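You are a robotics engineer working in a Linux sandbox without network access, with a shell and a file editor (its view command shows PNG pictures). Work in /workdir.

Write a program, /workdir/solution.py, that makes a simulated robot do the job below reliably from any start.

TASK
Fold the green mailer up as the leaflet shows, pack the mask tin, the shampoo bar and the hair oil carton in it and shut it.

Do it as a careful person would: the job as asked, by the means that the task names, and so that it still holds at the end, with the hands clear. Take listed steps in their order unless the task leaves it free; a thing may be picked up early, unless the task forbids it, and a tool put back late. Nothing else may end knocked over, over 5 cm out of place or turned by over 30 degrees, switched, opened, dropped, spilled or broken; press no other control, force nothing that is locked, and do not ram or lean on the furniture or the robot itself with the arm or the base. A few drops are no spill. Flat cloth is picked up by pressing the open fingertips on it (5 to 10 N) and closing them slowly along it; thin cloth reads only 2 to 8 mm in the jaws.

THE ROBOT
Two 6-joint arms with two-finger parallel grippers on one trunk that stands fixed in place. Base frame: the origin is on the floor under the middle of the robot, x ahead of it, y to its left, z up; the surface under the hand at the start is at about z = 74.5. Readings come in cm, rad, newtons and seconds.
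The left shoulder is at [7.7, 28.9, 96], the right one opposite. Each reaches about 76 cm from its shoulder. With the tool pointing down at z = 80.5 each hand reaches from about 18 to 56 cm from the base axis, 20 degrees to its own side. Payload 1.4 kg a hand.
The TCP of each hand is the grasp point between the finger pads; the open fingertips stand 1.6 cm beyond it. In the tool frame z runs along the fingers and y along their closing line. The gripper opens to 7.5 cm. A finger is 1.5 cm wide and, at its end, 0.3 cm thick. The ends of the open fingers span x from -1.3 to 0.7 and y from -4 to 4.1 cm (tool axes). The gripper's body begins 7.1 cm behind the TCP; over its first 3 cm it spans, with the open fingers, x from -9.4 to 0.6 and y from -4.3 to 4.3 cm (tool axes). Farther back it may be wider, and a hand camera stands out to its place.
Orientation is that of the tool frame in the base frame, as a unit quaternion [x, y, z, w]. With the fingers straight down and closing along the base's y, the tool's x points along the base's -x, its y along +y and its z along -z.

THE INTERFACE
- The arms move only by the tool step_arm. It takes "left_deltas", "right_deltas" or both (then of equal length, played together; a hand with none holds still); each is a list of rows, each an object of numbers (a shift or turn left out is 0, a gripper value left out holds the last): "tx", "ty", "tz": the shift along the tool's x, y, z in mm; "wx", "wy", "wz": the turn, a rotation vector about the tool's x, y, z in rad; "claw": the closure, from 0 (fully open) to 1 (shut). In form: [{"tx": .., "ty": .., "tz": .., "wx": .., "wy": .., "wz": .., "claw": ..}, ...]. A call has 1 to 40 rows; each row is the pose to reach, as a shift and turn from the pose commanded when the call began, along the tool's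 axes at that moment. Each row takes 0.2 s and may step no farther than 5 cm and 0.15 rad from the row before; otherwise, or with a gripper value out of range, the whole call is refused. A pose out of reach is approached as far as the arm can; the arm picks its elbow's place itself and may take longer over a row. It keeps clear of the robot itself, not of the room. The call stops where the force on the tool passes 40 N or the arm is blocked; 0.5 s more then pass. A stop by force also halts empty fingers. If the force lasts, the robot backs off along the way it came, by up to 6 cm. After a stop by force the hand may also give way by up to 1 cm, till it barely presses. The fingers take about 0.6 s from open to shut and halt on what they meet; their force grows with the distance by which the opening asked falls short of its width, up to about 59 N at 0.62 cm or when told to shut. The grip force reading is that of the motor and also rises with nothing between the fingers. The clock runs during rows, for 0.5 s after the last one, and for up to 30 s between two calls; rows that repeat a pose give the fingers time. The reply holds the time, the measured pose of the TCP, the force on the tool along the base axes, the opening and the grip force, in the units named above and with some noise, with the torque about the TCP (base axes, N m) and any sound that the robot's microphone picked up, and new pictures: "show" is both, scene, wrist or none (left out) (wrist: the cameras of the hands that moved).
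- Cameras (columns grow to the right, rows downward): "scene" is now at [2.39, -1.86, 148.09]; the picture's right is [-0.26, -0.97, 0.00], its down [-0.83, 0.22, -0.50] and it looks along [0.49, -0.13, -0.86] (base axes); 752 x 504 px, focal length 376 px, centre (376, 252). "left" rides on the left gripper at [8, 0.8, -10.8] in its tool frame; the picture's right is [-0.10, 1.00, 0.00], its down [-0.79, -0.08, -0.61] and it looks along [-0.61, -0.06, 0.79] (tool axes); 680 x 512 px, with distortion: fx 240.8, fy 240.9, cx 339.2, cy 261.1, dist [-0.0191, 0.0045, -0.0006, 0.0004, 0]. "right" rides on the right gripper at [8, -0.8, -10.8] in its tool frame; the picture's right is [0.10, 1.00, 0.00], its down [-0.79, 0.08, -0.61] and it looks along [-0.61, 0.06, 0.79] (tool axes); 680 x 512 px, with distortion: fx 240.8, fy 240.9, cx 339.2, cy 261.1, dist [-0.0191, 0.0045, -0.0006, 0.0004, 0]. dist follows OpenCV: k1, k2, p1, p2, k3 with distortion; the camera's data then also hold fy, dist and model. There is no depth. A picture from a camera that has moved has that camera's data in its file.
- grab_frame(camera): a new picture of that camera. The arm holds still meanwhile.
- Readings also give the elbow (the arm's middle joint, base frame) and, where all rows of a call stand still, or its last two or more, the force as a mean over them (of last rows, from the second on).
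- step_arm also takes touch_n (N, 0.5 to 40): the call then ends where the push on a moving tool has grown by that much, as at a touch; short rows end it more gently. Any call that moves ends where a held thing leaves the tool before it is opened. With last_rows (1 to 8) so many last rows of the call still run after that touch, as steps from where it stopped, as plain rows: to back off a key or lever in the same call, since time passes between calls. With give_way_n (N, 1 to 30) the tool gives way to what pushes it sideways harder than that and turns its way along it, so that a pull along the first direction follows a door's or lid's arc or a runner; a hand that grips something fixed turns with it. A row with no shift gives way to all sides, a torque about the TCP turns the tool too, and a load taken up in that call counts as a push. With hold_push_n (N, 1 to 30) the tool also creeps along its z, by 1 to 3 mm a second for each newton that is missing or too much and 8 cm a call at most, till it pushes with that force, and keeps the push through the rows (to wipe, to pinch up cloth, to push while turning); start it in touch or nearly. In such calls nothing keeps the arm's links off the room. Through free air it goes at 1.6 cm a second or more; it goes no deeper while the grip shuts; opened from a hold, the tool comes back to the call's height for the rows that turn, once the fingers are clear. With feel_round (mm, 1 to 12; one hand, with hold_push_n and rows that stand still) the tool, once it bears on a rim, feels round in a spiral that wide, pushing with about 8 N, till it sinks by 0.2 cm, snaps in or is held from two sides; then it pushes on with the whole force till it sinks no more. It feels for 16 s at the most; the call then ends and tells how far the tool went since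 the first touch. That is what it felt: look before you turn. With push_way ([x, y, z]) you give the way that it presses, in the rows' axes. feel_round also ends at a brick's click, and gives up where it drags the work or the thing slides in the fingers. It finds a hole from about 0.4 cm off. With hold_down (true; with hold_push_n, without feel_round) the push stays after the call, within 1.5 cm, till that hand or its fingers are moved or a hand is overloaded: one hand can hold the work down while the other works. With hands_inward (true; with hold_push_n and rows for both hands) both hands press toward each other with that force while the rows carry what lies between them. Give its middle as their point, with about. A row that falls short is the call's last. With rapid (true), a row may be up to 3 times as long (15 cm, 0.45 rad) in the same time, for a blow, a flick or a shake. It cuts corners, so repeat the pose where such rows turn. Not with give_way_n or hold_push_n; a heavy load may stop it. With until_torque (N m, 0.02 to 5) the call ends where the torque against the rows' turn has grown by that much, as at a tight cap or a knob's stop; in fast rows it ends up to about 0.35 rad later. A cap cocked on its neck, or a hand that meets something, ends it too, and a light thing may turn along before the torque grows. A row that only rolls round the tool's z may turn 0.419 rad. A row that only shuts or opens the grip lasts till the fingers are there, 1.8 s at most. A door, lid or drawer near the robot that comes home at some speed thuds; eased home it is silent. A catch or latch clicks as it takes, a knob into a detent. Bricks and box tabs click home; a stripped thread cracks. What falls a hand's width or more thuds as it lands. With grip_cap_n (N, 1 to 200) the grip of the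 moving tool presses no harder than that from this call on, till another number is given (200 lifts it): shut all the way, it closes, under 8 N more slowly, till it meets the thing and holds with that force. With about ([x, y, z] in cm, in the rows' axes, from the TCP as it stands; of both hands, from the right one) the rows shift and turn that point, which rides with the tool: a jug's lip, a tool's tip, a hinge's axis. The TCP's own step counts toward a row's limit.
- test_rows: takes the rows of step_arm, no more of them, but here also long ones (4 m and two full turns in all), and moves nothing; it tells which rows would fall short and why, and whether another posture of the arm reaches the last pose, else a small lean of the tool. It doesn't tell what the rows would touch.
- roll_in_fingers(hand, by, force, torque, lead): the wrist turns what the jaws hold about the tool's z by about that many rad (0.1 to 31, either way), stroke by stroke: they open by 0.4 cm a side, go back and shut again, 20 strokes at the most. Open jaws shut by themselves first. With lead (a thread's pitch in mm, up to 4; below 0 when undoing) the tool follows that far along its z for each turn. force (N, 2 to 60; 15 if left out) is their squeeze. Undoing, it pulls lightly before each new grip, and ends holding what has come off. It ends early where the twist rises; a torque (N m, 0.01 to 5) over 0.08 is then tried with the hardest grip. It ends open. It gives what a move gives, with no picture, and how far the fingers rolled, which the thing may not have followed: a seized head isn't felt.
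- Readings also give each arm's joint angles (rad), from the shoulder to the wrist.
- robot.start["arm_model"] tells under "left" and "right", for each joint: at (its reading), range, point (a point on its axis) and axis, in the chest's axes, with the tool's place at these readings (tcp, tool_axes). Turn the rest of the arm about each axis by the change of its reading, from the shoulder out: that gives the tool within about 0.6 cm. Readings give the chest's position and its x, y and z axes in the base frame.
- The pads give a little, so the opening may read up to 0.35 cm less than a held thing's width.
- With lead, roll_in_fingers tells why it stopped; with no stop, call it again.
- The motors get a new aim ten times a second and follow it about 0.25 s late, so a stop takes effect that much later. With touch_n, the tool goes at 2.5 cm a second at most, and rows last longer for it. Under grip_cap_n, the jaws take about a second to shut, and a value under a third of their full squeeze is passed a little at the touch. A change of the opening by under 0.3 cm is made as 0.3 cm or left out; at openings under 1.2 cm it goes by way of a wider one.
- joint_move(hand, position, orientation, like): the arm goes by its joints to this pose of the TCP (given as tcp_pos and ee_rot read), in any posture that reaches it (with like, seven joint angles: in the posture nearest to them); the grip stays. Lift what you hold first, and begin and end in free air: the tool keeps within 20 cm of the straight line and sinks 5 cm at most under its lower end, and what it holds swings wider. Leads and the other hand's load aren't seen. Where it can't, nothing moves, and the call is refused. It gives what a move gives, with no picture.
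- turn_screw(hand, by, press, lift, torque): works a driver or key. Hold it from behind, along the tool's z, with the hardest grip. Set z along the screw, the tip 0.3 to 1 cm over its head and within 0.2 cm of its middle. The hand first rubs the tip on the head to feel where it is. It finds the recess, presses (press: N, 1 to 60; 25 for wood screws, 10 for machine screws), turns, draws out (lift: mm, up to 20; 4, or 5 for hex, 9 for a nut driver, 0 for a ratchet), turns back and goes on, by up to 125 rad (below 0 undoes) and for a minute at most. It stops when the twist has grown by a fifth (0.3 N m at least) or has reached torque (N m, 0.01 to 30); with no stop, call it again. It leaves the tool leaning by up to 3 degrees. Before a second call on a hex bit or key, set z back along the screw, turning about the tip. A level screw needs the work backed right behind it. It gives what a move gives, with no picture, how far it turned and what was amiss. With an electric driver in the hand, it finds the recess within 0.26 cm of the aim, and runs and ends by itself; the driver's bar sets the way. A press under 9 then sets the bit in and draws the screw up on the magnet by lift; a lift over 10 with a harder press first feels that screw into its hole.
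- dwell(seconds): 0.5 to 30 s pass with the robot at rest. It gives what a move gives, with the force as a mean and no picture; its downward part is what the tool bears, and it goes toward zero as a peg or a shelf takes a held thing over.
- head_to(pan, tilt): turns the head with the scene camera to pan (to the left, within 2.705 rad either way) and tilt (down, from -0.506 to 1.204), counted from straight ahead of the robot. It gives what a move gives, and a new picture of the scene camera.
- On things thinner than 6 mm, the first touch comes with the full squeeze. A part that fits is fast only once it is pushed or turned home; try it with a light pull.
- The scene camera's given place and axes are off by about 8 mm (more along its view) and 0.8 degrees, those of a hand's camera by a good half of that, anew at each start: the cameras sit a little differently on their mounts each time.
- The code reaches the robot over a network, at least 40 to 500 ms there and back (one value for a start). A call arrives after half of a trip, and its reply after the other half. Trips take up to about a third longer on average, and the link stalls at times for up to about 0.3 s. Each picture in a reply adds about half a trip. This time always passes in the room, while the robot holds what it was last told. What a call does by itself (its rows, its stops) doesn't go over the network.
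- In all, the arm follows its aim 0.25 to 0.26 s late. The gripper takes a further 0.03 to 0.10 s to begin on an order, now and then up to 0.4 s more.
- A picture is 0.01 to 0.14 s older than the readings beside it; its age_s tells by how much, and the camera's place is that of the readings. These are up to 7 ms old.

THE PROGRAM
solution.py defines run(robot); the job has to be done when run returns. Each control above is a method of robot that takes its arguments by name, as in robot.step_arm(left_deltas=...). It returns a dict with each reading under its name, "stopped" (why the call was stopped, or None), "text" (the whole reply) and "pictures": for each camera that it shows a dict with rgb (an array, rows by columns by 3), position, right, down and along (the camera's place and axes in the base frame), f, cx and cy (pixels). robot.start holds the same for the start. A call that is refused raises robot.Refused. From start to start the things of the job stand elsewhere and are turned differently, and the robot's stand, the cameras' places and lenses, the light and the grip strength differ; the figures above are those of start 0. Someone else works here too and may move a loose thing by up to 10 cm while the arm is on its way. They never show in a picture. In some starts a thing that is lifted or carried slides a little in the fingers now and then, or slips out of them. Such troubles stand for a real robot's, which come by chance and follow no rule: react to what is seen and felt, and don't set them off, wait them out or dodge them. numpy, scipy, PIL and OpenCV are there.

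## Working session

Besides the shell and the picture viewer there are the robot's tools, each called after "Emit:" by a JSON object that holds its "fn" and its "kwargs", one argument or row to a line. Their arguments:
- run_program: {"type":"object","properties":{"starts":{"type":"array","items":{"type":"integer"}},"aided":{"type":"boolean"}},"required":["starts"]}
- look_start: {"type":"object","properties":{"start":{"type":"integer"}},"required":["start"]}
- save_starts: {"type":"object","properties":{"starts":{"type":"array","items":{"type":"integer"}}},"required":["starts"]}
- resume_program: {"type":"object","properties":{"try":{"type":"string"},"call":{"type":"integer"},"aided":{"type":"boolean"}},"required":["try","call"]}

Start 0 reads:
t: 0.0
left_tcp_pos: [31.84, 9.58, 95.74]
left_ee_rot: [-0.001, 1.0, 0.011, -0.007]
left_wrist_force: [0.8, 0.0, -0.3]
left_ft_torque: [0.01, 0.01, -0.01]
left_width: 7.49
left_grasp_force: 0.1
left_joint angles: [0.599, 0.384, 0.0, 1.459, 1.325, 1.581, 0.6]
left_elbow: [15.81, 23.3, 120.5]
right_tcp_pos: [28.97, -16.76, 98.97]
right_ee_rot: [0.001, 1.0, 0.004, 0.003]
right_wrist_force: [-0.6, -0.9, 0.4]
right_ft_torque: [-0.02, 0.03, 0.0]
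right_width: 7.49
right_grasp_force: 0.0
right_joint angles: [0.447, 0.113, 0.0, 1.667, 1.353, 1.566, 0.449]
right_elbow: [10.5, -27.8, 122.19]
chest position: [0.0, -0.0, 95.99]
chest axes: [[1.0, 0.0, 0.0], [0.0, 1.0, 0.0], [0.0, 0.0, 1.0]]
head pan, tilt: [-0.26, 1.042]
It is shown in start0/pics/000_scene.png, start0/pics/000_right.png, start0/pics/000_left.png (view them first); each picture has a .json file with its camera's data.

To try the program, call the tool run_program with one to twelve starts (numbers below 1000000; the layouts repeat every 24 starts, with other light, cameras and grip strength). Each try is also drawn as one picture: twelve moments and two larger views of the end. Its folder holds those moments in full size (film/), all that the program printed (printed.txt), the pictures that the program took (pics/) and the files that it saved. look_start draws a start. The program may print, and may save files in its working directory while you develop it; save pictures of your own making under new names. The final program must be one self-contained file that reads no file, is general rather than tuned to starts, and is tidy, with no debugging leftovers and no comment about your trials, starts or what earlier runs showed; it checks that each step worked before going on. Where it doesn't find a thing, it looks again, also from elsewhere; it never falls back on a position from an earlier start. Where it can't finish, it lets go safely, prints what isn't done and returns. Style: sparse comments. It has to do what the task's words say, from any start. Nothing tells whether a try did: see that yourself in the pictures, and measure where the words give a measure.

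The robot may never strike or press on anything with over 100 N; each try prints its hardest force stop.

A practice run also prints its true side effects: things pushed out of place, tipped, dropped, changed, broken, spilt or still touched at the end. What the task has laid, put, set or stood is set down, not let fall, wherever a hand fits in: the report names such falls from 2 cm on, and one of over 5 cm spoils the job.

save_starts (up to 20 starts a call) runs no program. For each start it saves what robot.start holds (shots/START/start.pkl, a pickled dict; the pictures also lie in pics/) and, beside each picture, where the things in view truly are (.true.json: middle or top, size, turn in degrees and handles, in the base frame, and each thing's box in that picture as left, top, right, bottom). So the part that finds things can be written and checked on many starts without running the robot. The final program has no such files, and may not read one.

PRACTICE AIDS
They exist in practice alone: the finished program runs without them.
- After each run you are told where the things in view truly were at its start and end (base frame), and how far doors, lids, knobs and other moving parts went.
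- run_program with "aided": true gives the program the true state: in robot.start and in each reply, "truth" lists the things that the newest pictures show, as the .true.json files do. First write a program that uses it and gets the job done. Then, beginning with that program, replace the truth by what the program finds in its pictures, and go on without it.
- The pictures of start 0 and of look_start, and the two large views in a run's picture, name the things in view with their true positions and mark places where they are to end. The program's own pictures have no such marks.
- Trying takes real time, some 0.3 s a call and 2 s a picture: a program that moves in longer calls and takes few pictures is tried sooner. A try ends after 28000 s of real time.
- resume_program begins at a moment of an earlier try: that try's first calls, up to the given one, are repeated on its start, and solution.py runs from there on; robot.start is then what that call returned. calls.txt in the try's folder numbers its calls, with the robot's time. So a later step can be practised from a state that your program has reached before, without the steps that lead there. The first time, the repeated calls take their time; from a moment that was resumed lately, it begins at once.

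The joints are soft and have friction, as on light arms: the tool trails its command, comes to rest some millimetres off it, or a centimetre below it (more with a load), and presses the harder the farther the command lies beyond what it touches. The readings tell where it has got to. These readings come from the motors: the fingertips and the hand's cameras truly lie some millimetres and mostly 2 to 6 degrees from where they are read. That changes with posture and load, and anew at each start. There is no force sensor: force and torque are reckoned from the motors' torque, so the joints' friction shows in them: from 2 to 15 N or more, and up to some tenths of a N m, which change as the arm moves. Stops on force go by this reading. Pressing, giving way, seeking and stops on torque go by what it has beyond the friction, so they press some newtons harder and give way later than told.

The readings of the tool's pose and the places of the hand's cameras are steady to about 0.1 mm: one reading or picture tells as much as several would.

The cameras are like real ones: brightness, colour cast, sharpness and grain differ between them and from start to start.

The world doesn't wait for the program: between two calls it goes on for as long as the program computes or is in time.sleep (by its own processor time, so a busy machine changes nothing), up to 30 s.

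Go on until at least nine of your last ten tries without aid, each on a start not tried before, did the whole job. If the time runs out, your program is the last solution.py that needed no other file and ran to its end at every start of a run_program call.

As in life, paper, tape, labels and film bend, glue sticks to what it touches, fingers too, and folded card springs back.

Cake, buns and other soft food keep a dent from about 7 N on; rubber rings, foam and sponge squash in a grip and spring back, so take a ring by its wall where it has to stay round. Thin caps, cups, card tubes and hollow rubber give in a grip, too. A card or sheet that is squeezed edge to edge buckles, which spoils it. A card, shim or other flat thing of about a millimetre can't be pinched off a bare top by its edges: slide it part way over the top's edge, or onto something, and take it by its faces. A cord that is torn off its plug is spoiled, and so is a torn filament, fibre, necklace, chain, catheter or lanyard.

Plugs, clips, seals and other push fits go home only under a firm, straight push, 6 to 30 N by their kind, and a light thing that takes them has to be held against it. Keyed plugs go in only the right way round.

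```bash
cd /workdir; ls -laR . | head -50; cat start0/pics/*.json; nproc; free -g; python3 -V; pip list 2>/dev/null
```

```text
.:
total 16
drwxr-xr-x  4 agent agent 4096 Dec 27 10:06 .
drwxr-xr-x 22 root  root  4096 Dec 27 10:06 ..
drwxr-xr-x  2 agent agent 4096 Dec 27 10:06 pics
drwxr-xr-x  3 agent agent 4096 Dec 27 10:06 start0

./pics:
total 8
drwxr-xr-x 2 agent agent 4096 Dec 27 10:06 .
drwxr-xr-x 4 agent agent 4096 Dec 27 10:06 ..

./start0:
total 12
drwxr-xr-x 3 agent agent 4096 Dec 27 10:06 .
drwxr-xr-x 4 agent agent 4096 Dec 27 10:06 ..
drwxr-xr-x 2 agent agent 4096 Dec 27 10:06 pics

./start0/pics:
total 1516
drwxr-xr-x 2 agent agent   4096 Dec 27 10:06 .
drwxr-xr-x 3 agent agent   4096 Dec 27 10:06 ..
-rw-r--r-- 1 agent agent    274 Jan  1  1970 000_left.json
-rw-r--r-- 1 agent agent 460091 Jan  1  1970 000_left.png
-rw-r--r-- 1 agent agent    270 Jan  1  1970 000_right.json
-rw-r--r-- 1 agent agent 476843 Jan  1  1970 000_right.png
-rw-r--r-- 1 agent agent    196 Jan  1  1970 000_scene.json
-rw-r--r-- 1 agent agent 587986 Jan  1  1970 000_scene.png
{"position": [24.13, 10.07, 106.67], "right": [0.0971, 0.995, 0.0208], "down": [0.7962, -0.0902, 0.5983], "along": [0.5972, -0.0415, -0.801], "f": 240.8, "cx": 339.2, "cy": 261.1, "fy": 240.9, "dist": [-0.0191, 0.0045, -0.0006, 0.0004, 0], "model": "radial", "age_s": 0.045}{"position": [20.9, -17.59, 109.7], "right": [-0.0952, 0.9955, 0.0081], "down": [0.784, 0.07, 0.6167], "along": [0.6133, 0.065, -0.7872], "f": 240.8, "cx": 339.2, "cy": 261.1, "fy": 240.9, "dist": [-0.0191, 0.0045, -0.0006, 0.0004, 0], "model": "radial", "age_s": 0.033}{"position": [2.39, -1.86, 148.09], "right": [-0.2578, -0.9662, 0.0], "down": [-0.8341, 0.2225, -0.5048], "along": [0.4877, -0.1301, -0.8632], "f": 375.9, "cx": 376.0, "cy": 252.0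, "age_s": 0.034}2
               total        used        free      shared  buff/cache   available
Mem:               3           0           3           0           0           3
Swap:              0           0           0
Python 3.13.15
```

View /workdir/start0/pics/000_scene.png

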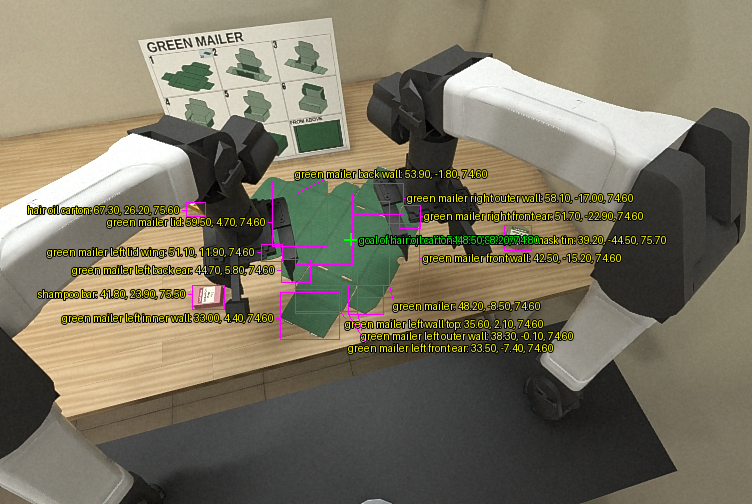

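View /workdir/start0/pics/000_right.png

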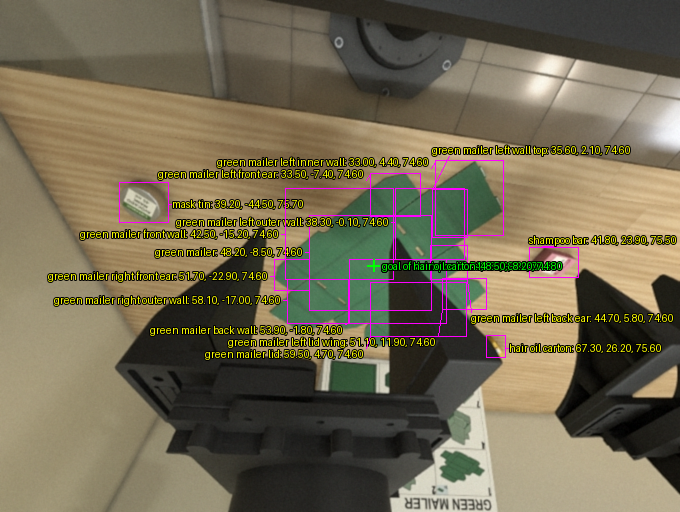

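View /workdir/start0/pics/000_left.png

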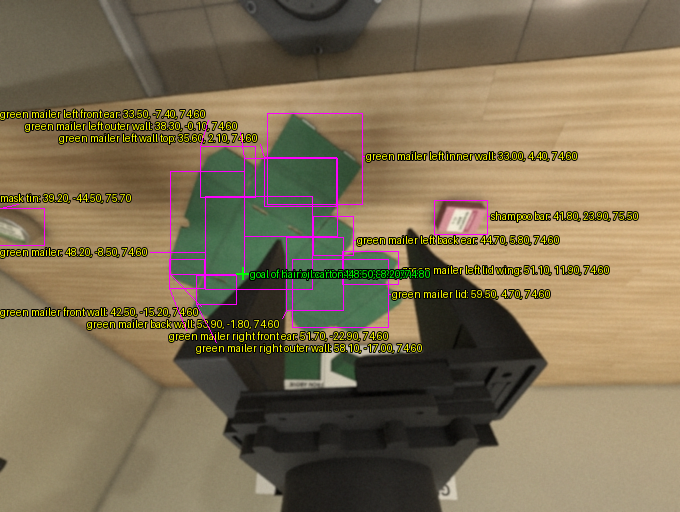

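Emit:
{"fn": "save_starts", "kwargs": {
  "starts": [0,1,2,3,4,5,6,7,8,9,10,11,12,13,14,15,16,17,18,19]
}}

```text
shots/0: start.pkl, pics/000_scene.true.json, pics/000_right.true.json, pics/000_left.true.json
shots/1: start.pkl, pics/000_scene.true.json, pics/000_right.true.json, pics/000_left.true.json
shots/2: start.pkl, pics/000_scene.true.json, pics/000_right.true.json, pics/000_left.true.json
shots/3: start.pkl, pics/000_scene.true.json, pics/000_right.true.json, pics/000_left.true.json
shots/4: start.pkl, pics/000_scene.true.json, pics/000_right.true.json, pics/000_left.true.json
shots/5: start.pkl, pics/000_scene.true.json, pics/000_right.true.json, pics/000_left.true.json
shots/6: start.pkl, pics/000_scene.true.json, pics/000_right.true.json, pics/000_left.true.json
shots/7: start.pkl, pics/000_scene.true.json, pics/000_right.true.json, pics/000_left.true.json
shots/8: start.pkl, pics/000_scene.true.json, pics/000_right.true.json, pics/000_left.true.json
shots/9: start.pkl, pics/000_scene.true.json, pics/000_right.true.json, pics/000_left.true.json
shots/10: start.pkl, pics/000_scene.true.json, pics/000_right.true.json, pics/000_left.true.json
shots/11: start.pkl, pics/000_scene.true.json, pics/000_right.true.json, pics/000_left.true.json
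shots/12: start.pkl, pics/000_scene.true.json, pics/000_right.true.json, pics/000_left.true.json
shots/13: start.pkl, pics/000_scene.true.json, pics/000_right.true.json, pics/000_left.true.json
shots/14: start.pkl, pics/000_scene.true.json, pics/000_right.true.json, pics/000_left.true.json
shots/15: start.pkl, pics/000_scene.true.json, pics/000_right.true.json, pics/000_left.true.json
shots/16: start.pkl, pics/000_scene.true.json, pics/000_right.true.json, pics/000_left.true.json
shots/17: start.pkl, pics/000_scene.true.json, pics/000_right.true.json, pics/000_left.true.json
shots/18: start.pkl, pics/000_scene.true.json, pics/000_right.true.json, pics/000_left.true.json
shots/19: start.pkl, pics/000_scene.true.json, pics/000_right.true.json, pics/000_left.true.json
```

Emit:
{"fn": "save_starts", "kwargs": {
  "starts": [20,21,22,23]
}}

```text
shots/20: start.pkl, pics/000_scene.true.json, pics/000_right.true.json, pics/000_left.true.json
shots/21: start.pkl, pics/000_scene.true.json, pics/000_right.true.json, pics/000_left.true.json
shots/22: start.pkl, pics/000_scene.true.json, pics/000_right.true.json, pics/000_left.true.json
shots/23: start.pkl, pics/000_scene.true.json, pics/000_right.true.json, pics/000_left.true.json
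```

```bash
cd /workdir; ls shots/0 shots/0/pics; cat shots/0/pics/000_scene.true.json; echo; python3 -c "
import pickle
d=pickle.load(open('shots/0/start.pkl','rb'))
for k,v in d.items():
    if k=='pictures':
        for c,p in v.items(): print(c,{a:(b if a!='rgb' else b.shape) for a,b in p.items()})
    else: print(k,repr(v))
"; python3 -c "
import numpy, scipy, cv2, PIL; print(numpy.__version__, scipy.__version__, cv2.__version__, PIL.__version__)
try:
    import matplotlib; print('mpl')
except Exception as e: print(e)
try:
    import mujoco; print('mujoco')
except Exception as e: print(e)
"; which gcc g++ cc
```

```text
shots/0:
pics
start.pkl

shots/0/pics:
000_left.json
000_left.png
000_left.true.json
000_right.json
000_right.png
000_right.true.json
000_scene.json
000_scene.png
000_scene.true.json
{"time_s": 0.0, "things": [{"name": "green mailer", "centre": [48.2, -8.5, 74.6], "size": [19.6, 11.3, 0.3], "yaw": -40.0, "tilt": 0, "foot_top_z": [74.5, 74.8], "box": [311, 201, 389, 285]}, {"name": "mask tin", "centre": [39.2, -44.5, 75.7], "size": [5.5, 5.5, 2.4], "yaw": -125.0, "tilt": 0, "foot_top_z": [74.5, 76.9], "box": [504, 225, 531, 250]}, {"name": "green mailer inside", "top": [48.5, -8.2, 74.8], "size": [15.2, 8.6], "yaw": -40.0}, {"name": "shampoo bar", "centre": [41.8, 23.9, 75.5], "size": [4.0, 5.6, 2.0], "yaw": -8.0, "tilt": 0, "foot_top_z": [74.5, 76.5], "box": [192, 285, 224, 309]}, {"name": "hair oil carton", "centre": [67.3, 26.2, 75.6], "size": [2.4, 7.2, 2.2], "yaw": 138.0, "tilt": 0, "foot_top_z": [74.5, 76.7], "box": [186, 202, 205, 216]}, {"name": "green mailer left inner wall", "centre": [33.0, 4.4, 74.6], "handles": [[31.3, 5.9, 74.6]], "moves": "turns", "axis": [0.65, 0.76, 0.0], "pivot": [35.4, 2.3, 74.6], "now": 0.0, "shut_open": [90.0, 0.0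], "box": [280, 292, 339, 339]}, {"name": "green mailer left wall top", "centre": [35.6, 2.1, 74.6], "moves": "turns", "axis": [0.65, 0.76, 0.0], "pivot": [35.9, 1.9, 74.6], "now": 0.0, "shut_open": [90.0, 0.0], "box": [295, 289, 341, 313]}, {"name": "green mailer left outer wall", "centre": [38.3, -0.1, 74.6], "moves": "turns", "axis": [0.65, 0.76, 0.0], "pivot": [40.7, -2.2, 74.6], "now": -0.0, "shut_open": [90.0, 0.0], "box": [295, 265, 357, 311]}, {"name": "green mailer left back ear", "centre": [44.7, 5.8, 74.6], "handles": [[42.9, 6.8, 74.6]], "moves": "turns", "axis": [0.65, 0.76, 0.0], "pivot": [46.7, 4.4, 74.6], "now": 0.0, "shut_open": [90.0, 0.0], "box": [281, 259, 310, 282]}, {"name": "green mailer left front ear", "centre": [33.5, -7.4, 74.6], "handles": [[32.2, -5.8, 74.6]], "moves": "turns", "axis": [0.65, 0.76, 0.0], "pivot": [35.2, -9.2, 74.6], "now": -0.0, "shut_open": [90.0, 0.0], "box": [348, 285, 383, 314]}, {"name": "green mailer front wall", "centre": [42.5, -15.2, 74.6], "moves": "turns", "axis": [-0.76, 0.65, 0.0], "pivot": [44.5, -12.8, 74.6], "now": 0.0, "shut_open": [90.0, 0.0], "box": [357, 223, 419, 297]}, {"name": "green mailer left lid wing", "centre": [51.1, 11.9, 74.6], "handles": [[50.1, 14.3, 74.6]], "moves": "turns", "axis": [0.65, 0.76, 0.0], "pivot": [52.8, 10.3, 74.6], "now": 0.0, "shut_open": [90.0, 0.0], "box": [261, 244, 282, 261]}, {"name": "green mailer back wall", "centre": [53.9, -1.8, 74.6], "moves": "turns", "axis": [0.76, -0.65, 0.0], "pivot": [51.9, -4.2, 74.6], "now": -0.0, "shut_open": [90.0, 0.0], "box": [295, 193, 352, 264]}, {"name": "green mailer right front ear", "centre": [51.7, -22.9, 74.6], "handles": [[53.5, -23.9, 74.6]], "moves": "turns", "axis": [-0.65, -0.76, 0.0], "pivot": [49.7, -21.5, 74.6], "now": -0.0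, "shut_open": [90.0, 0.0], "box": [399, 205, 420, 228]}, {"name": "green mailer lid", "centre": [59.5, 4.7, 74.6], "moves": "turns", "axis": [0.76, -0.65, 0.0], "pivot": [55.9, 0.6, 74.6], "now": -0.0, "shut_open": [90.0, 0.0], "box": [272, 181, 327, 246]}, {"name": "green mailer right outer wall", "centre": [58.1, -17.0, 74.6], "moves": "turns", "axis": [-0.65, -0.76, 0.0], "pivot": [55.7, -14.9, 74.6], "now": -0.0, "shut_open": [90.0, 0.0], "box": [353, 183, 403, 214]}]}
stopped None
text 't: 0.0\nleft_tcp_pos: [31.84, 9.58, 95.74]\nleft_ee_rot: [-0.001, 1.0, 0.011, -0.007]\nleft_wrist_force: [0.8, 0.0, -0.3]\nleft_ft_torque: [0.01, 0.01, -0.01]\nleft_width: 7.49\nleft_grasp_force: 0.1\nleft_joint angles: [0.599, 0.384, 0.0, 1.459, 1.325, 1.581, 0.6]\nleft_elbow: [15.81, 23.3, 120.5]\nright_tcp_pos: [28.97, -16.76, 98.97]\nright_ee_rot: [0.001, 1.0, 0.004, 0.003]\nright_wrist_force: [-0.6, -0.9, 0.4]\nright_ft_torque: [-0.02, 0.03, 0.0]\nright_width: 7.49\nright_grasp_force: 0.0\nright_joint angles: [0.447, 0.113, 0.0, 1.667, 1.353, 1.566, 0.449]\nright_elbow: [10.5, -27.8, 122.19]\nchest position: [0.0, -0.0, 95.99]\nchest axes: [[1.0, 0.0, 0.0], [0.0, 1.0, 0.0], [0.0, 0.0, 1.0]]\nhead pan, tilt: [-0.26, 1.042]'
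t 0.0
left_tcp_pos [31.84, 9.58, 95.74]
left_ee_rot [-0.001, 1.0, 0.011, -0.007]
left_wrist_force [0.8, 0.0, -0.3]
left_ft_torque [0.01, 0.01, -0.01]
left_width 7.49
left_grasp_force 0.1
left_joint angles [0.599, 0.384, 0.0, 1.459, 1.325, 1.581, 0.6]
left_elbow [15.81, 23.3, 120.5]
right_tcp_pos [28.97, -16.76, 98.97]
right_ee_rot [0.001, 1.0, 0.004, 0.003]
right_wrist_force [-0.6, -0.9, 0.4]
right_ft_torque [-0.02, 0.03, 0.0]
right_width 7.49
right_grasp_force 0.0
right_joint angles [0.447, 0.113, 0.0, 1.667, 1.353, 1.566, 0.449]
right_elbow [10.5, -27.8, 122.19]
chest position [0.0, -0.0, 95.99]
chest axes [[1.0, 0.0, 0.0], [0.0, 1.0, 0.0], [0.0, 0.0, 1.0]]
head pan, tilt [-0.26, 1.042]
scene {'position': array([  2.39,  -1.86, 148.09]), 'right': array([-0.2578, -0.9662,  0.    ]), 'down': array([-0.8341,  0.2225, -0.5048]), 'along': array([ 0.4877, -0.1301, -0.8632]), 'f': 375.9, 'cx': 376.0, 'cy': 252.0, 'age_s': 0.034, 'rgb': (504, 752, 3)}
right {'position': array([ 20.9 , -17.59, 109.7 ]), 'right': array([-0.0952,  0.9955,  0.0081]), 'down': array([0.784 , 0.07  , 0.6167]), 'along': array([ 0.6133,  0.065 , -0.7872]), 'f': 240.8, 'cx': 339.2, 'cy': 261.1, 'fy': 240.9, 'dist': array([-0.0191,  0.0045, -0.0006,  0.0004,  0.    ]), 'model': 'radial', 'age_s': 0.033, 'rgb': (512, 680, 3)}
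left {'position': array([ 24.13,  10.07, 106.67]), 'right': array([0.0971, 0.995 , 0.0208]), 'down': array([ 0.7962, -0.0902,  0.5983]), 'along': array([ 0.5972, -0.0415, -0.801 ]), 'f': 240.8, 'cx': 339.2, 'cy': 261.1, 'fy': 240.9, 'dist': array([-0.0191,  0.0045, -0.0006,  0.0004,  0.    ]), 'model': 'radial', 'age_s': 0.045, 'rgb': (512, 680, 3)}
arm_model {'left': {'at': [0.5983, 0.38362, 0.0, 1.45857, 1.32436, 1.58127, 0.5997], 'range': [[-2.58309, 3.01942], [-1.53589, 2.05949], [0.0, 0.0], [0.03491, 3.05433], [-1.53589, 1.53589], [0.03491, 3.10669], [-2.05949, 2.05949]], 'point': [[6.0, 30.0, -4.09], [7.65, 28.87, 0.0], [7.65, 28.87, 0.0], [15.81, 23.31, 24.48], [36.65, 9.11, 23.7], [39.76, 6.99, 16.2], [36.44, 9.29, 12.77]], 'axis': [[0.0, 0.0, -1.0], [0.5632, 0.8263, 0.0], [0.0, 0.0, 0.0], [0.5632, 0.8263, 0.0], [0.5632, 0.8263, 0.0], [0.826, -0.5631, -0.0248], [0.0146, -0.0226, 0.9996]], 'slides': [False, False, False, False, False, False, False], 'tcp': [31.85, 9.58, -0.26], 'tool_axes': [[-0.9999, -0.0015, 0.0146], [-0.0012, 0.9997, 0.0226], [-0.0146, 0.0226, -0.9996]]}, 'right': {'at': [0.44733, 0.11327, 0.0, 1.66679, 1.3528, 1.56521, 0.4489], 'range': [[-2.58309, 3.01942], [-1.53589, 2.05949], [0.0, 0.0], [0.03491, 3.05433], [-1.53589, 1.53589], [0.03491, 3.10669], [-2.05949, 2.05949]], 'point': [[6.0, -30.0, -4.09], [7.8, -29.13, 0.0], [7.8, -29.13, 0.0], [10.49, -27.84, 26.23], [33.22, -16.93, 27.01], [36.84, -15.2, 19.64], [33.3, -16.88, 16.08]], 'axis': [[0.0, 0.0, 1.0], [-0.4326, 0.9016, 0.0], [0.0, 0.0, 0.0], [-0.4326, 0.9016, 0.0], [-0.4326, 0.9016, 0.0], [-0.9015, -0.4326, -0.0086], [0.0053, 0.0087, -0.9999]], 'slides': [False, False, False, False, False, False, False], 'tcp': [28.97, -16.76, 2.96], 'tool_axes': [[-1.0, 0.0016, -0.0053], [0.0015, 1.0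, 0.0087], [0.0053, 0.0087, -0.9999]]}}
2.3.5 1.16.1 4.12.0 12.3.0
No module named 'matplotlib'
mujocowhich: no gcc in (/usr/local/sbin:/usr/local/bin:/usr/sbin:/usr/bin:/sbin:/bin)
which: no g++ in (/usr/local/sbin:/usr/local/bin:/usr/sbin:/usr/bin:/sbin:/bin)
which: no cc in (/usr/local/sbin:/usr/local/bin:/usr/sbin:/usr/bin:/sbin:/bin)
```

View /workdir/shots/0/pics/000_scene.png

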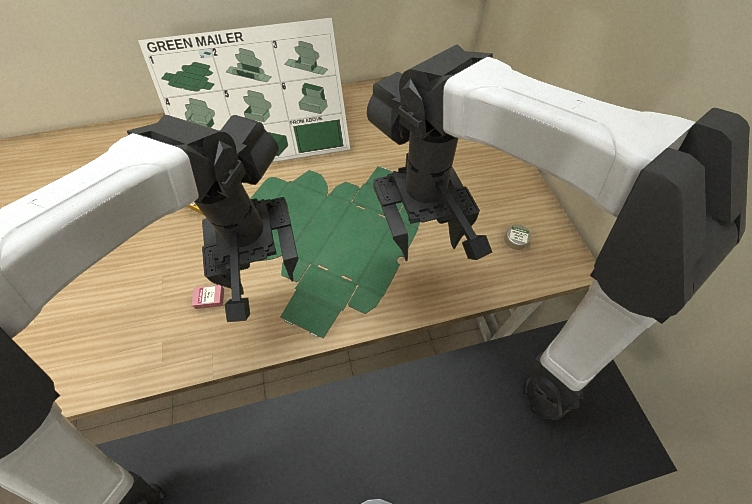

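```bash
cd /workdir; mkdir -p tmp; cat > tmp/sheet.py <<'E'
import cv2, numpy as np, json, pickle
for g in range(4):
    ims=[]
    for s in range(g*6,g*6+6):
        im=cv2.imread(f'shots/{s}/pics/000_scene.png'); cv2.putText(im,str(s),(10,30),0,1,(0,0,255),2); ims.append(im)
    cv2.imwrite(f'tmp/sheet{g}.png',np.vstack([np.hstack(ims[i:i+2]) for i in (0,2,4)]))
for s in range(24):
    th={}
    for c in ('scene','left','right'):
        for t in json.load(open(f'shots/{s}/pics/000_{c}.true.json'))['things']: th[t['name']]=t
    d=pickle.load(open(f'shots/{s}/start.pkl','rb'))
    print(s,d['head pan, tilt'],d['chest position'],d['left_tcp_pos'],d['right_tcp_pos'])
    for n,t in th.items():
        if 'moves' not in t: print('    ',n,t.get('centre',t.get('top')),t['size'],t['yaw'])
E
python3 tmp/sheet.py
```

```text
0 [-0.26, 1.042] [0.0, -0.0, 95.99] [31.84, 9.58, 95.74] [28.97, -16.76, 98.97]
     green mailer [48.2, -8.5, 74.6] [19.6, 11.3, 0.3] -40.0
     mask tin [39.2, -44.5, 75.7] [5.5, 5.5, 2.4] -125.0
     green mailer inside [48.5, -8.2, 74.8] [15.2, 8.6] -40.0
     shampoo bar [41.8, 23.9, 75.5] [4.0, 5.6, 2.0] -8.0
     hair oil carton [67.3, 26.2, 75.6] [2.4, 7.2, 2.2] 138.0
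1 [-0.047, 0.981] [0.0, -0.0, 95.99] [32.51, 26.56, 102.29] [28.75, -42.21, 95.56]
     green mailer [46.8, 2.9, 74.6] [19.6, 11.3, 0.3] 42.0
     mask tin [46.9, -21.1, 75.7] [5.5, 5.5, 2.4] 101.0
     green mailer inside [46.5, 3.2, 74.8] [15.2, 8.6] 42.0
     shampoo bar [33.3, 39.8, 75.5] [4.0, 5.6, 2.0] -21.0
     hair oil carton [54.7, 26.0, 75.6] [2.4, 7.2, 2.2] -73.0
2 [0.089, 0.967] [-0.01, -0.01, 96.02] [30.81, 54.5, 95.73] [31.31, -11.72, 95.67]
     green mailer [40.9, 1.0, 74.6] [19.6, 11.3, 0.3] -97.0
     mask tin [43.0, -30.6, 75.7] [5.5, 5.5, 2.4] 51.0
     green mailer inside [41.3, 0.9, 74.8] [15.2, 8.6] -97.0
     shampoo bar [54.7, 24.4, 75.5] [4.0, 5.6, 2.0] -137.0
     hair oil carton [68.3, 25.6, 75.6] [2.4, 7.2, 2.2] 74.0
3 [0.096, 1.023] [-0.02, -0.01, 96.0] [37.07, 25.52, 95.73] [26.18, -7.4, 98.87]
     green mailer [42.5, 5.7, 74.6] [19.6, 11.3, 0.3] -83.0
     mask tin [48.1, -30.6, 75.7] [5.5, 5.5, 2.4] 18.0
     green mailer inside [42.9, 5.7, 74.8] [15.2, 8.6] -83.0
     shampoo bar [56.0, 26.2, 75.5] [4.0, 5.6, 2.0] -172.0
     hair oil carton [40.7, 35.6, 75.6] [2.4, 7.2, 2.2] 131.0
4 [-0.162, 0.991] [0.01, 0.02, 96.0] [25.2, 47.2, 99.18] [32.29, -8.39, 95.63]
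     green mailer [43.2, -0.1, 74.6] [19.6, 11.3, 0.3] -104.0
     mask tin [45.2, -34.3, 75.7] [5.5, 5.5, 2.4] -46.0
     green mailer inside [43.6, -0.2, 74.8] [15.2, 8.6] -104.0
     shampoo bar [49.0, 29.8, 75.5] [4.0, 5.6, 2.0] -90.0
     hair oil carton [61.8, 17.9, 75.6] [2.4, 7.2, 2.2] -42.0
5 [0.072, 1.054] [-0.01, 0.0, 95.99] [36.78, 21.76, 95.74] [31.77, -10.33, 95.76]
     green mailer [49.5, -0.8, 74.6] [19.6, 11.3, 0.3] 62.0
     mask tin [36.8, -29.1, 75.7] [5.5, 5.5, 2.4] 46.0
     green mailer inside [49.1, -0.6, 74.8] [15.2, 8.6] 62.0
     shampoo bar [55.4, 28.6, 75.5] [4.0, 5.6, 2.0] -99.0
     hair oil carton [39.6, 31.1, 75.6] [2.4, 7.2, 2.2] 40.0
6 [-0.01, 1.04] [0.0, -0.01, 96.0] [31.12, 12.67, 95.76] [30.31, -13.95, 100.32]
     green mailer [44.0, -8.5, 74.6] [19.6, 11.3, 0.3] -1.0
     mask tin [52.8, -29.9, 75.7] [5.5, 5.5, 2.4] -41.0
     green mailer inside [44.0, -8.1, 74.8] [15.2, 8.6] -1.0
     shampoo bar [34.7, 27.6, 75.5] [4.0, 5.6, 2.0] -108.0
     hair oil carton [59.1, 24.8, 75.6] [2.4, 7.2, 2.2] -104.0
7 [-0.035, 1.021] [-0.01, 0.0, 96.01] [26.18, 46.12, 95.57] [30.67, -13.32, 95.81]
     green mailer [50.3, -3.6, 74.6] [19.6, 11.3, 0.3] 113.0
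     mask tin [41.7, -31.3, 75.7] [5.5, 5.5, 2.4] -110.0
     green mailer inside [49.9, -3.8, 74.8] [15.2, 8.6] 113.0
     shampoo bar [62.3, 19.4, 75.5] [4.0, 5.6, 2.0] -100.0
     hair oil carton [33.7, 21.5, 75.6] [2.4, 7.2, 2.2] 160.0
8 [-0.271, 0.958] [0.01, -0.0, 96.01] [27.24, 45.13, 101.54] [30.8, -12.71, 98.55]
     green mailer [54.2, -6.8, 74.6] [19.6, 11.3, 0.3] 72.0
     mask tin [46.7, -46.4, 75.7] [5.5, 5.5, 2.4] 126.0
     green mailer inside [53.8, -6.7, 74.8] [15.2, 8.6] 72.0
     shampoo bar [56.2, 29.4, 75.5] [4.0, 5.6, 2.0] -74.0
     hair oil carton [47.8, 19.3, 75.6] [2.4, 7.2, 2.2] -76.0
9 [-0.225, 1.035] [0.0, 0.01, 96.01] [31.87, 9.99, 95.8] [28.35, -17.73, 99.59]
     green mailer [48.8, -10.5, 74.6] [19.6, 11.3, 0.3] -141.0
     mask tin [33.9, -40.1, 75.7] [5.5, 5.5, 2.4] 163.0
     green mailer inside [49.1, -10.8, 74.8] [15.2, 8.6] -141.0
     shampoo bar [43.7, 17.5, 75.5] [4.0, 5.6, 2.0] 42.0
     hair oil carton [48.0, 28.3, 75.6] [2.4, 7.2, 2.2] 104.0
10 [-0.147, 0.995] [0.01, -0.01, 96.0] [33.59, 20.77, 95.7] [26.88, -5.33, 95.79]
     green mailer [48.7, 2.7, 74.6] [19.6, 11.3, 0.3] -45.0
     mask tin [45.8, -24.9, 75.7] [5.5, 5.5, 2.4] 92.0
     green mailer inside [49.0, 3.0, 74.8] [15.2, 8.6] -45.0
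     shampoo bar [46.2, 29.9, 75.5] [4.0, 5.6, 2.0] 6.0
     hair oil carton [37.8, 32.1, 75.6] [2.4, 7.2, 2.2] 8.0
11 [-0.18, 1.045] [-0.0, -0.0, 96.01] [26.98, 4.53, 95.83] [36.25, -28.8, 95.74]
     green mailer [46.6, -21.2, 74.6] [19.6, 11.3, 0.3] -40.0
     mask tin [59.0, -44.6, 75.7] [5.5, 5.5, 2.4] 49.0
     green mailer inside [46.9, -20.9, 74.8] [15.2, 8.6] -40.0
     shampoo bar [31.6, 24.3, 75.5] [4.0, 5.6, 2.0] 74.0
     hair oil carton [60.7, 15.9, 75.6] [2.4, 7.2, 2.2] -109.0
12 [-0.175, 1.119] [0.01, 0.01, 96.01] [32.21, 9.53, 95.77] [34.94, -18.56, 95.76]
     green mailer [39.8, -6.8, 74.6] [19.6, 11.3, 0.3] -137.0
     mask tin [37.5, -36.4, 75.7] [5.5, 5.5, 2.4] 110.0
     green mailer inside [40.1, -7.1, 74.8] [15.2, 8.6] -137.0
     shampoo bar [30.3, 17.2, 75.5] [4.0, 5.6, 2.0] 12.0
     hair oil carton [43.0, 27.8, 75.6] [2.4, 7.2, 2.2] -85.0
13 [-0.232, 1.143] [0.01, -0.01, 96.01] [27.94, 43.76, 95.51] [28.46, -17.58, 99.4]
     green mailer [38.9, -7.1, 74.6] [19.6, 11.3, 0.3] -90.0
     mask tin [38.2, -43.1, 75.7] [5.5, 5.5, 2.4] 57.0
     green mailer inside [39.3, -7.1, 74.8] [15.2, 8.6] -90.0
     shampoo bar [55.9, 18.4, 75.5] [4.0, 5.6, 2.0] -15.0
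     hair oil carton [60.5, 10.7, 75.6] [2.4, 7.2, 2.2] 95.0
14 [-0.002, 1.072] [-0.02, -0.0, 95.99] [32.41, 7.91, 95.72] [31.14, -12.56, 95.67]
     green mailer [36.2, -9.0, 74.6] [19.6, 11.3, 0.3] -83.0
     mask tin [54.5, -31.1, 75.7] [5.5, 5.5, 2.4] -11.0
     green mailer inside [36.6, -9.0, 74.8] [15.2, 8.6] -83.0
     shampoo bar [37.8, 22.1, 75.5] [4.0, 5.6, 2.0] -149.0
     hair oil carton [46.7, 16.9, 75.6] [2.4, 7.2, 2.2] 153.0
15 [0.077, 0.962] [-0.01, 0.01, 96.0] [34.31, 26.9, 99.77] [32.0, -9.35, 95.75]
     green mailer [48.5, 4.2, 74.6] [19.6, 11.3, 0.3] -62.0
     mask tin [47.4, -20.6, 75.7] [5.5, 5.5, 2.4] -39.0
     green mailer inside [48.8, 4.3, 74.8] [15.2, 8.6] -62.0
     shampoo bar [48.9, 31.9, 75.5] [4.0, 5.6, 2.0] 123.0
     hair oil carton [69.4, 33.8, 75.6] [2.4, 7.2, 2.2] 67.0
16 [-0.035, 1.115] [0.0, -0.0, 96.0] [34.54, 19.1, 95.76] [31.5, -11.0, 95.77]
     green mailer [36.3, -6.9, 74.6] [19.6, 11.3, 0.3] -26.0
     mask tin [26.1, -22.7, 75.7] [5.5, 5.5, 2.4] -88.0
     green mailer inside [36.5, -6.5, 74.8] [15.2, 8.6] -26.0
     shampoo bar [36.5, 32.2, 75.5] [4.0, 5.6, 2.0] 129.0
     hair oil carton [52.9, 36.6, 75.6] [2.4, 7.2, 2.2] -48.0
17 [-0.024, 1.147] [-0.01, 0.01, 95.99] [32.83, 27.66, 95.56] [27.19, -3.67, 95.6]
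     green mailer [36.0, 4.8, 74.6] [19.6, 11.3, 0.3] -114.0
     mask tin [34.2, -28.0, 75.7] [5.5, 5.5, 2.4] -47.0
     green mailer inside [36.4, 4.6, 74.8] [15.2, 8.6] -114.0
     shampoo bar [43.5, 33.7, 75.5] [4.0, 5.6, 2.0] 55.0
     hair oil carton [31.3, 34.4, 75.6] [2.4, 7.2, 2.2] -137.0
18 [0.105, 1.047] [-0.01, 0.01, 95.98] [29.52, 15.68, 100.49] [30.79, -12.77, 95.65]
     green mailer [36.6, 0.9, 74.6] [19.6, 11.3, 0.3] -93.0
     mask tin [44.4, -32.9, 75.7] [5.5, 5.5, 2.4] -174.0
     green mailer inside [37.0, 0.9, 74.8] [15.2, 8.6] -93.0
     shampoo bar [26.7, 30.7, 75.5] [4.0, 5.6, 2.0] -121.0
     hair oil carton [56.6, 23.7, 75.6] [2.4, 7.2, 2.2] 123.0
19 [0.031, 0.967] [0.01, 0.0, 96.0] [34.77, 18.64, 95.68] [31.32, -11.47, 95.66]
     green mailer [46.1, -0.7, 74.6] [19.6, 11.3, 0.3] -76.0
     mask tin [65.2, -27.9, 75.7] [5.5, 5.5, 2.4] 84.0
     green mailer inside [46.5, -0.6, 74.8] [15.2, 8.6] -76.0
     shampoo bar [36.1, 26.1, 75.5] [4.0, 5.6, 2.0] 105.0
     hair oil carton [75.9, 14.9, 75.6] [2.4, 7.2, 2.2] 178.0
20 [-0.188, 1.03] [0.0, -0.0, 96.01] [31.78, 10.15, 95.79] [34.03, -20.13, 97.94]
     green mailer [45.3, -9.3, 74.6] [19.6, 11.3, 0.3] -178.0
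     mask tin [45.7, -48.8, 75.7] [5.5, 5.5, 2.4] -178.0
     green mailer inside [45.3, -9.7, 74.8] [15.2, 8.6] -178.0
     shampoo bar [52.6, 21.5, 75.5] [4.0, 5.6, 2.0] 30.0
     hair oil carton [36.5, 28.7, 75.6] [2.4, 7.2, 2.2] 93.0
21 [0.021, 1.042] [0.01, 0.0, 96.0] [23.04, 49.72, 100.69] [26.8, -5.83, 101.0]
     green mailer [38.9, 7.0, 74.6] [19.6, 11.3, 0.3] -94.0
     mask tin [52.3, -25.5, 75.7] [5.5, 5.5, 2.4] -134.0
     green mailer inside [39.3, 7.0, 74.8] [15.2, 8.6] -94.0
     shampoo bar [51.9, 30.2, 75.5] [4.0, 5.6, 2.0] 41.0
     hair oil carton [57.6, 23.5, 75.6] [2.4, 7.2, 2.2] 82.0
22 [-0.087, 0.993] [0.01, 0.01, 96.0] [35.51, 17.35, 95.63] [31.29, -11.68, 98.25]
     green mailer [45.8, -5.0, 74.6] [19.6, 11.3, 0.3] -76.0
     mask tin [59.1, -42.6, 75.7] [5.5, 5.5, 2.4] -19.0
     green mailer inside [46.2, -4.9, 74.8] [15.2, 8.6] -76.0
     shampoo bar [41.6, 26.6, 75.5] [4.0, 5.6, 2.0] 74.0
     hair oil carton [54.2, 17.8, 75.6] [2.4, 7.2, 2.2] -41.0
23 [0.108, 1.101] [-0.01, 0.0, 95.98] [36.49, 29.88, 95.67] [26.83, -5.48, 95.66]
     green mailer [45.0, 4.2, 74.6] [19.6, 11.3, 0.3] -54.0
     mask tin [31.1, -28.7, 75.7] [5.5, 5.5, 2.4] 175.0
     green mailer inside [45.3, 4.4, 74.8] [15.2, 8.6] -54.0
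     shampoo bar [40.7, 36.1, 75.5] [4.0, 5.6, 2.0] 9.0
     hair oil carton [49.2, 36.9, 75.6] [2.4, 7.2, 2.2] -15.0
```

View /workdir/tmp/sheet0.png

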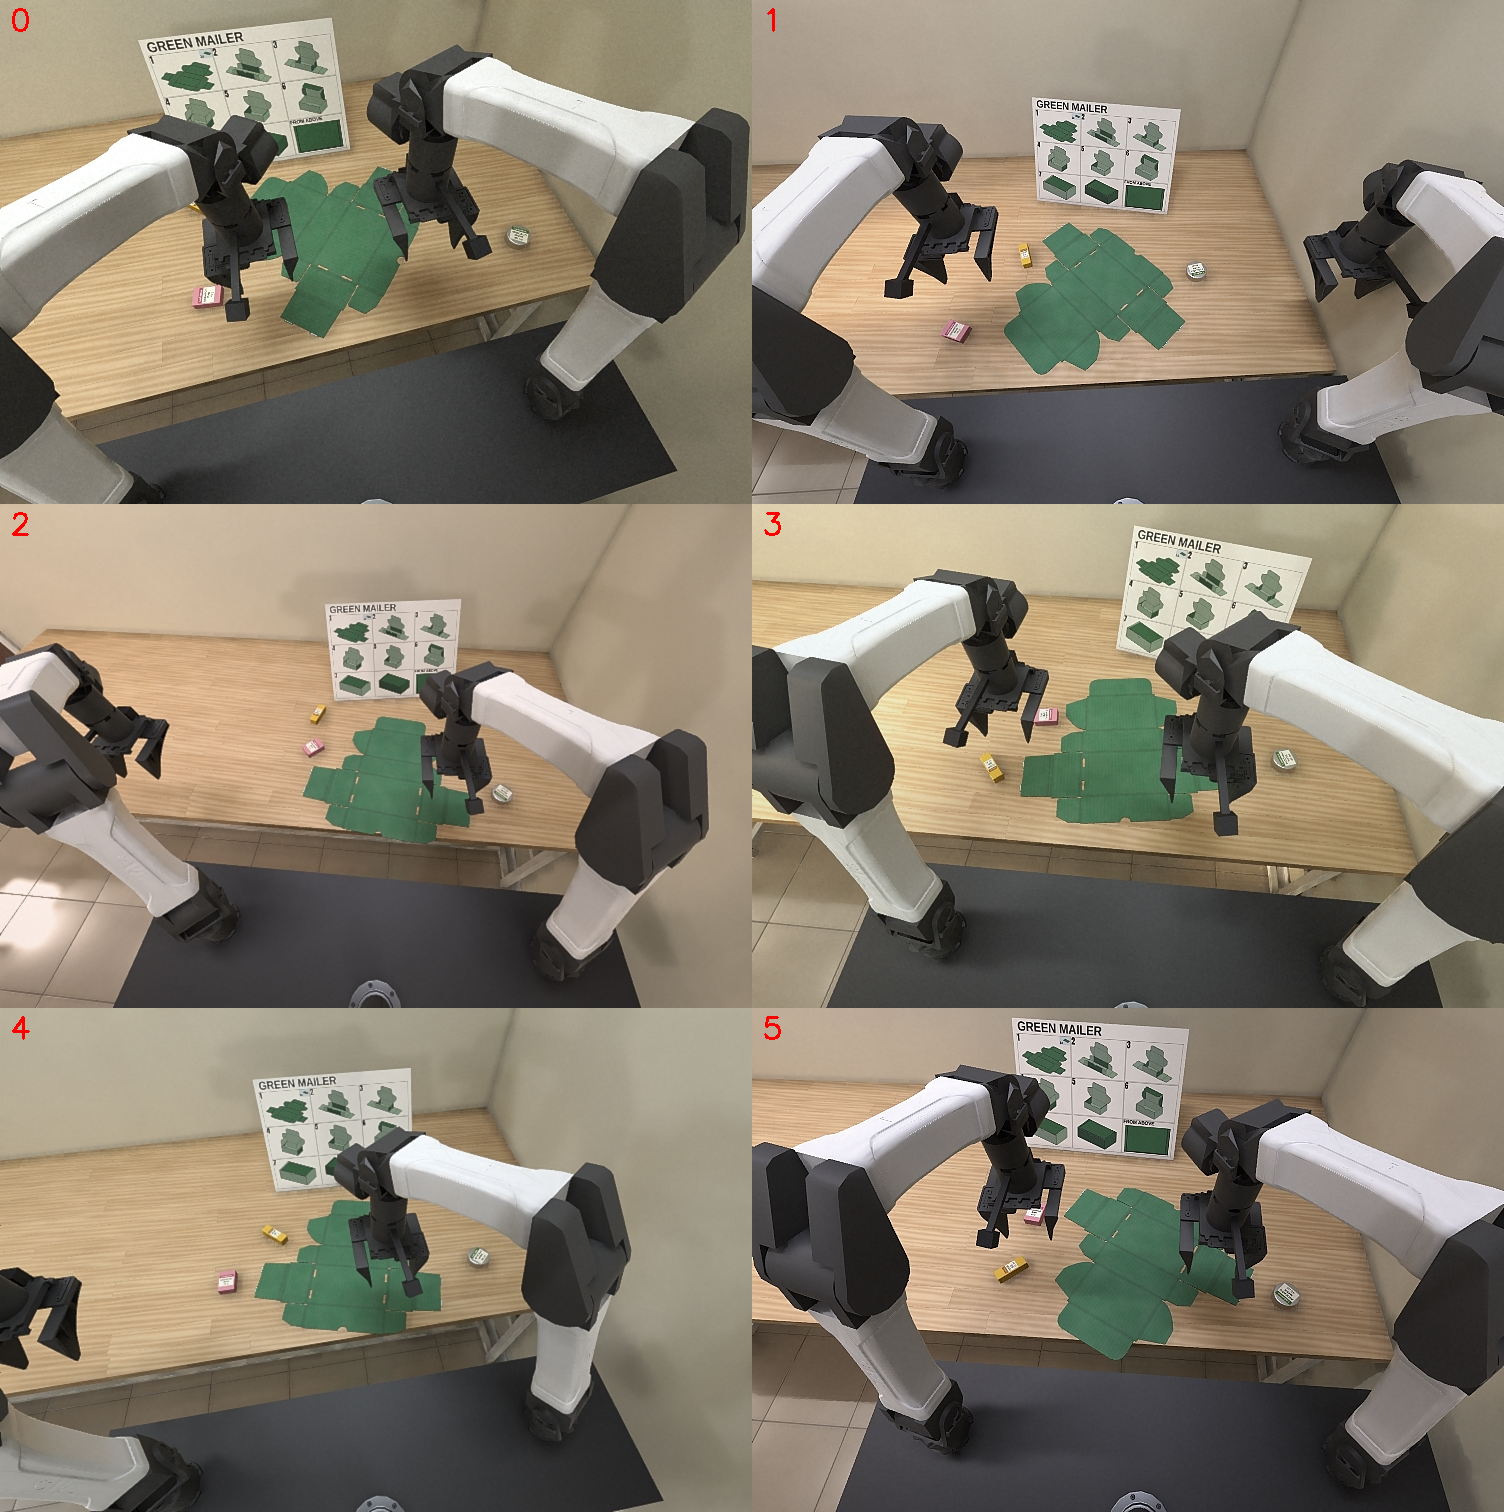

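```bash
cd /workdir; cat > tmp/geo.py <<'E'
import json, numpy as np
from collections import defaultdict
acc=defaultdict(list)
for s in range(24):
    th={}
    for c in ('scene','left','right'):
        for t in json.load(open(f'shots/{s}/pics/000_{c}.true.json'))['things']: th[t['name']]=t
    m=th['green mailer']; c=np.array(m['centre']); 
    ax=th['green mailer front wall']['axis'] if 'green mailer front wall' in th else None
    a=np.radians(m['yaw']); R=np.array([[np.cos(a),-np.sin(a),0],[np.sin(a),np.cos(a),0],[0,0,1]])
    for n,t in th.items():
        if 'moves' in t:
            acc[n].append(np.r_[(np.array(t['centre'])-c)@R,(np.array(t['pivot'])-c)@R,np.array(t['axis'])@R,(np.array(t['handles'][0])-c)@R if 'handles' in t else [np.nan]*3, t['shut_open']])
np.set_printoptions(precision=2,suppress=True,linewidth=200)
for n,v in acc.items():
    v=np.array(v); print(f'{n[13:]:20s}',len(v),v.mean(0))
E
python3 tmp/geo.py; python3 -c "
import mujoco; print(mujoco.__version__)"; ls $(python3 -c "import numpy,os;print(os.path.dirname(os.path.dirname(numpy.__file__)))")
```

```text
left inner wall      17 [-19.9   -0.01   0.   -16.8    0.     0.     0.     1.     0.   -22.25   0.01   0.    90.     0.  ]
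left wall top        18 [-16.48   0.03   0.   -16.12   0.03   0.     0.     1.     0.      nan    nan    nan  90.     0.  ]
left outer wall      22 [-12.99   0.01   0.    -9.81   0.     0.     0.     1.     0.      nan    nan    nan  90.     0.  ]
left back ear        15 [-11.98   8.69   0.    -9.48   8.89   0.     0.     1.     0.   -13.94   8.29   0.    90.     0.  ]
left front ear       22 [-11.98  -8.65   0.    -9.48  -8.87   0.     0.     1.     0.   -13.93  -8.27   0.    90.     0.  ]
front wall           20 [ 0.01 -8.78  0.   -0.   -5.64  0.   -1.    0.    0.     nan   nan   nan 90.    0.  ]
left lid wing        14 [-11.03  17.5    0.    -8.71  17.29   0.     0.     1.     0.   -13.31  18.63   0.    90.     0.  ]
back wall            20 [ 0.    8.82  0.    0.01  5.65  0.    1.   -0.    0.     nan   nan   nan 90.    0.  ]
right front ear      19 [12.01 -8.67  0.    9.5  -8.87  0.   -0.   -1.    0.   13.96 -8.28  0.   90.    0.  ]
lid                  13 [-0.   17.44  0.    0.   11.96  0.    1.   -0.    0.     nan   nan   nan 90.    0.  ]
right outer wall     21 [13.01  0.    0.    9.84 -0.01  0.   -0.   -1.    0.     nan   nan   nan 90.    0.  ]
tuck flap            7 [-0.09 25.72  0.   -0.05 22.9   0.    1.    0.    0.   -0.08 27.74  0.   90.    0.  ]
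right lid wing       12 [11.01 17.51  0.    8.68 17.28  0.    0.   -1.    0.   13.27 18.62  0.   90.    0.  ]
right back ear       15 [12.    8.66  0.    9.5   8.88  0.   -0.   -1.    0.   13.94  8.27  0.   90.    0.  ]
right wall top       16 [16.49  0.02  0.   16.13  0.01  0.    0.   -1.    0.     nan   nan   nan 90.    0.  ]
right inner wall     13 [19.93  0.02  0.   16.83  0.01  0.    0.   -1.    0.   22.25  0.    0.   90.    0.  ]
3.10.0
OpenGL
PIL
__pycache__
absl
absl_py-2.2.2.dist-info
etils
etils-1.12.0.dist-info
fsspec
fsspec-2024.12.0.dist-info
glfw
glfw-2.10.0.dist-info
importlib_resources
importlib_resources-6.4.4.dist-info
mujoco
mujoco-3.10.0.dist-info
mujoco.libs
numpy
numpy-2.3.5.dist-info
numpy.libs
pillow-12.3.0.dist-info
pillow.libs
pyopengl-3.1.10.dist-info
scipy
scipy-1.16.1.dist-info
scipy.libs
typing_extensions-4.15.0.dist-info
typing_extensions.py
zipp
zipp-3.21.0.dist-info
```

```bash
cd /workdir; cat > solution.py <<'E'
import numpy as np, os, sys
from scipy.spatial.transform import Rotation as Rot

def run(robot):
    print(os.getcwd(), os.listdir('.'), [a for a in dir(robot) if not a.startswith('_')])
    r = robot.head_to(pan=-0.1, tilt=0.7)
    print(r['text'])
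    R = Rot.from_matrix([[-1,0,0],[0,1,0],[0,0,-1]])
    q = (Rot.from_euler('y', -0.5) * R).as_quat()
    r = robot.joint_move(hand='left', position=[58, 2, 92], orientation=list(q))
    print(r['text'])
    r = robot.grab_frame(camera='left')
    print(r['text'], r.keys())
    r = robot.joint_move(hand='left', position=[66, -4, 88], orientation=list(q))
    r = robot.grab_frame(camera='left')
    r = robot.joint_move(hand='left', position=[52, 8, 86], orientation=list(R.as_quat()))
    r = robot.grab_frame(camera='left')
    r = robot.head_to(pan=0, tilt=1.0)
    r = robot.step_arm(left_deltas=[{'claw':1}], show='both')
    print(r['text'], r.keys())
    r = robot.test_rows(left_deltas=[{'tx':-400}])
    print(r)
E
```

```text
(no output)
```

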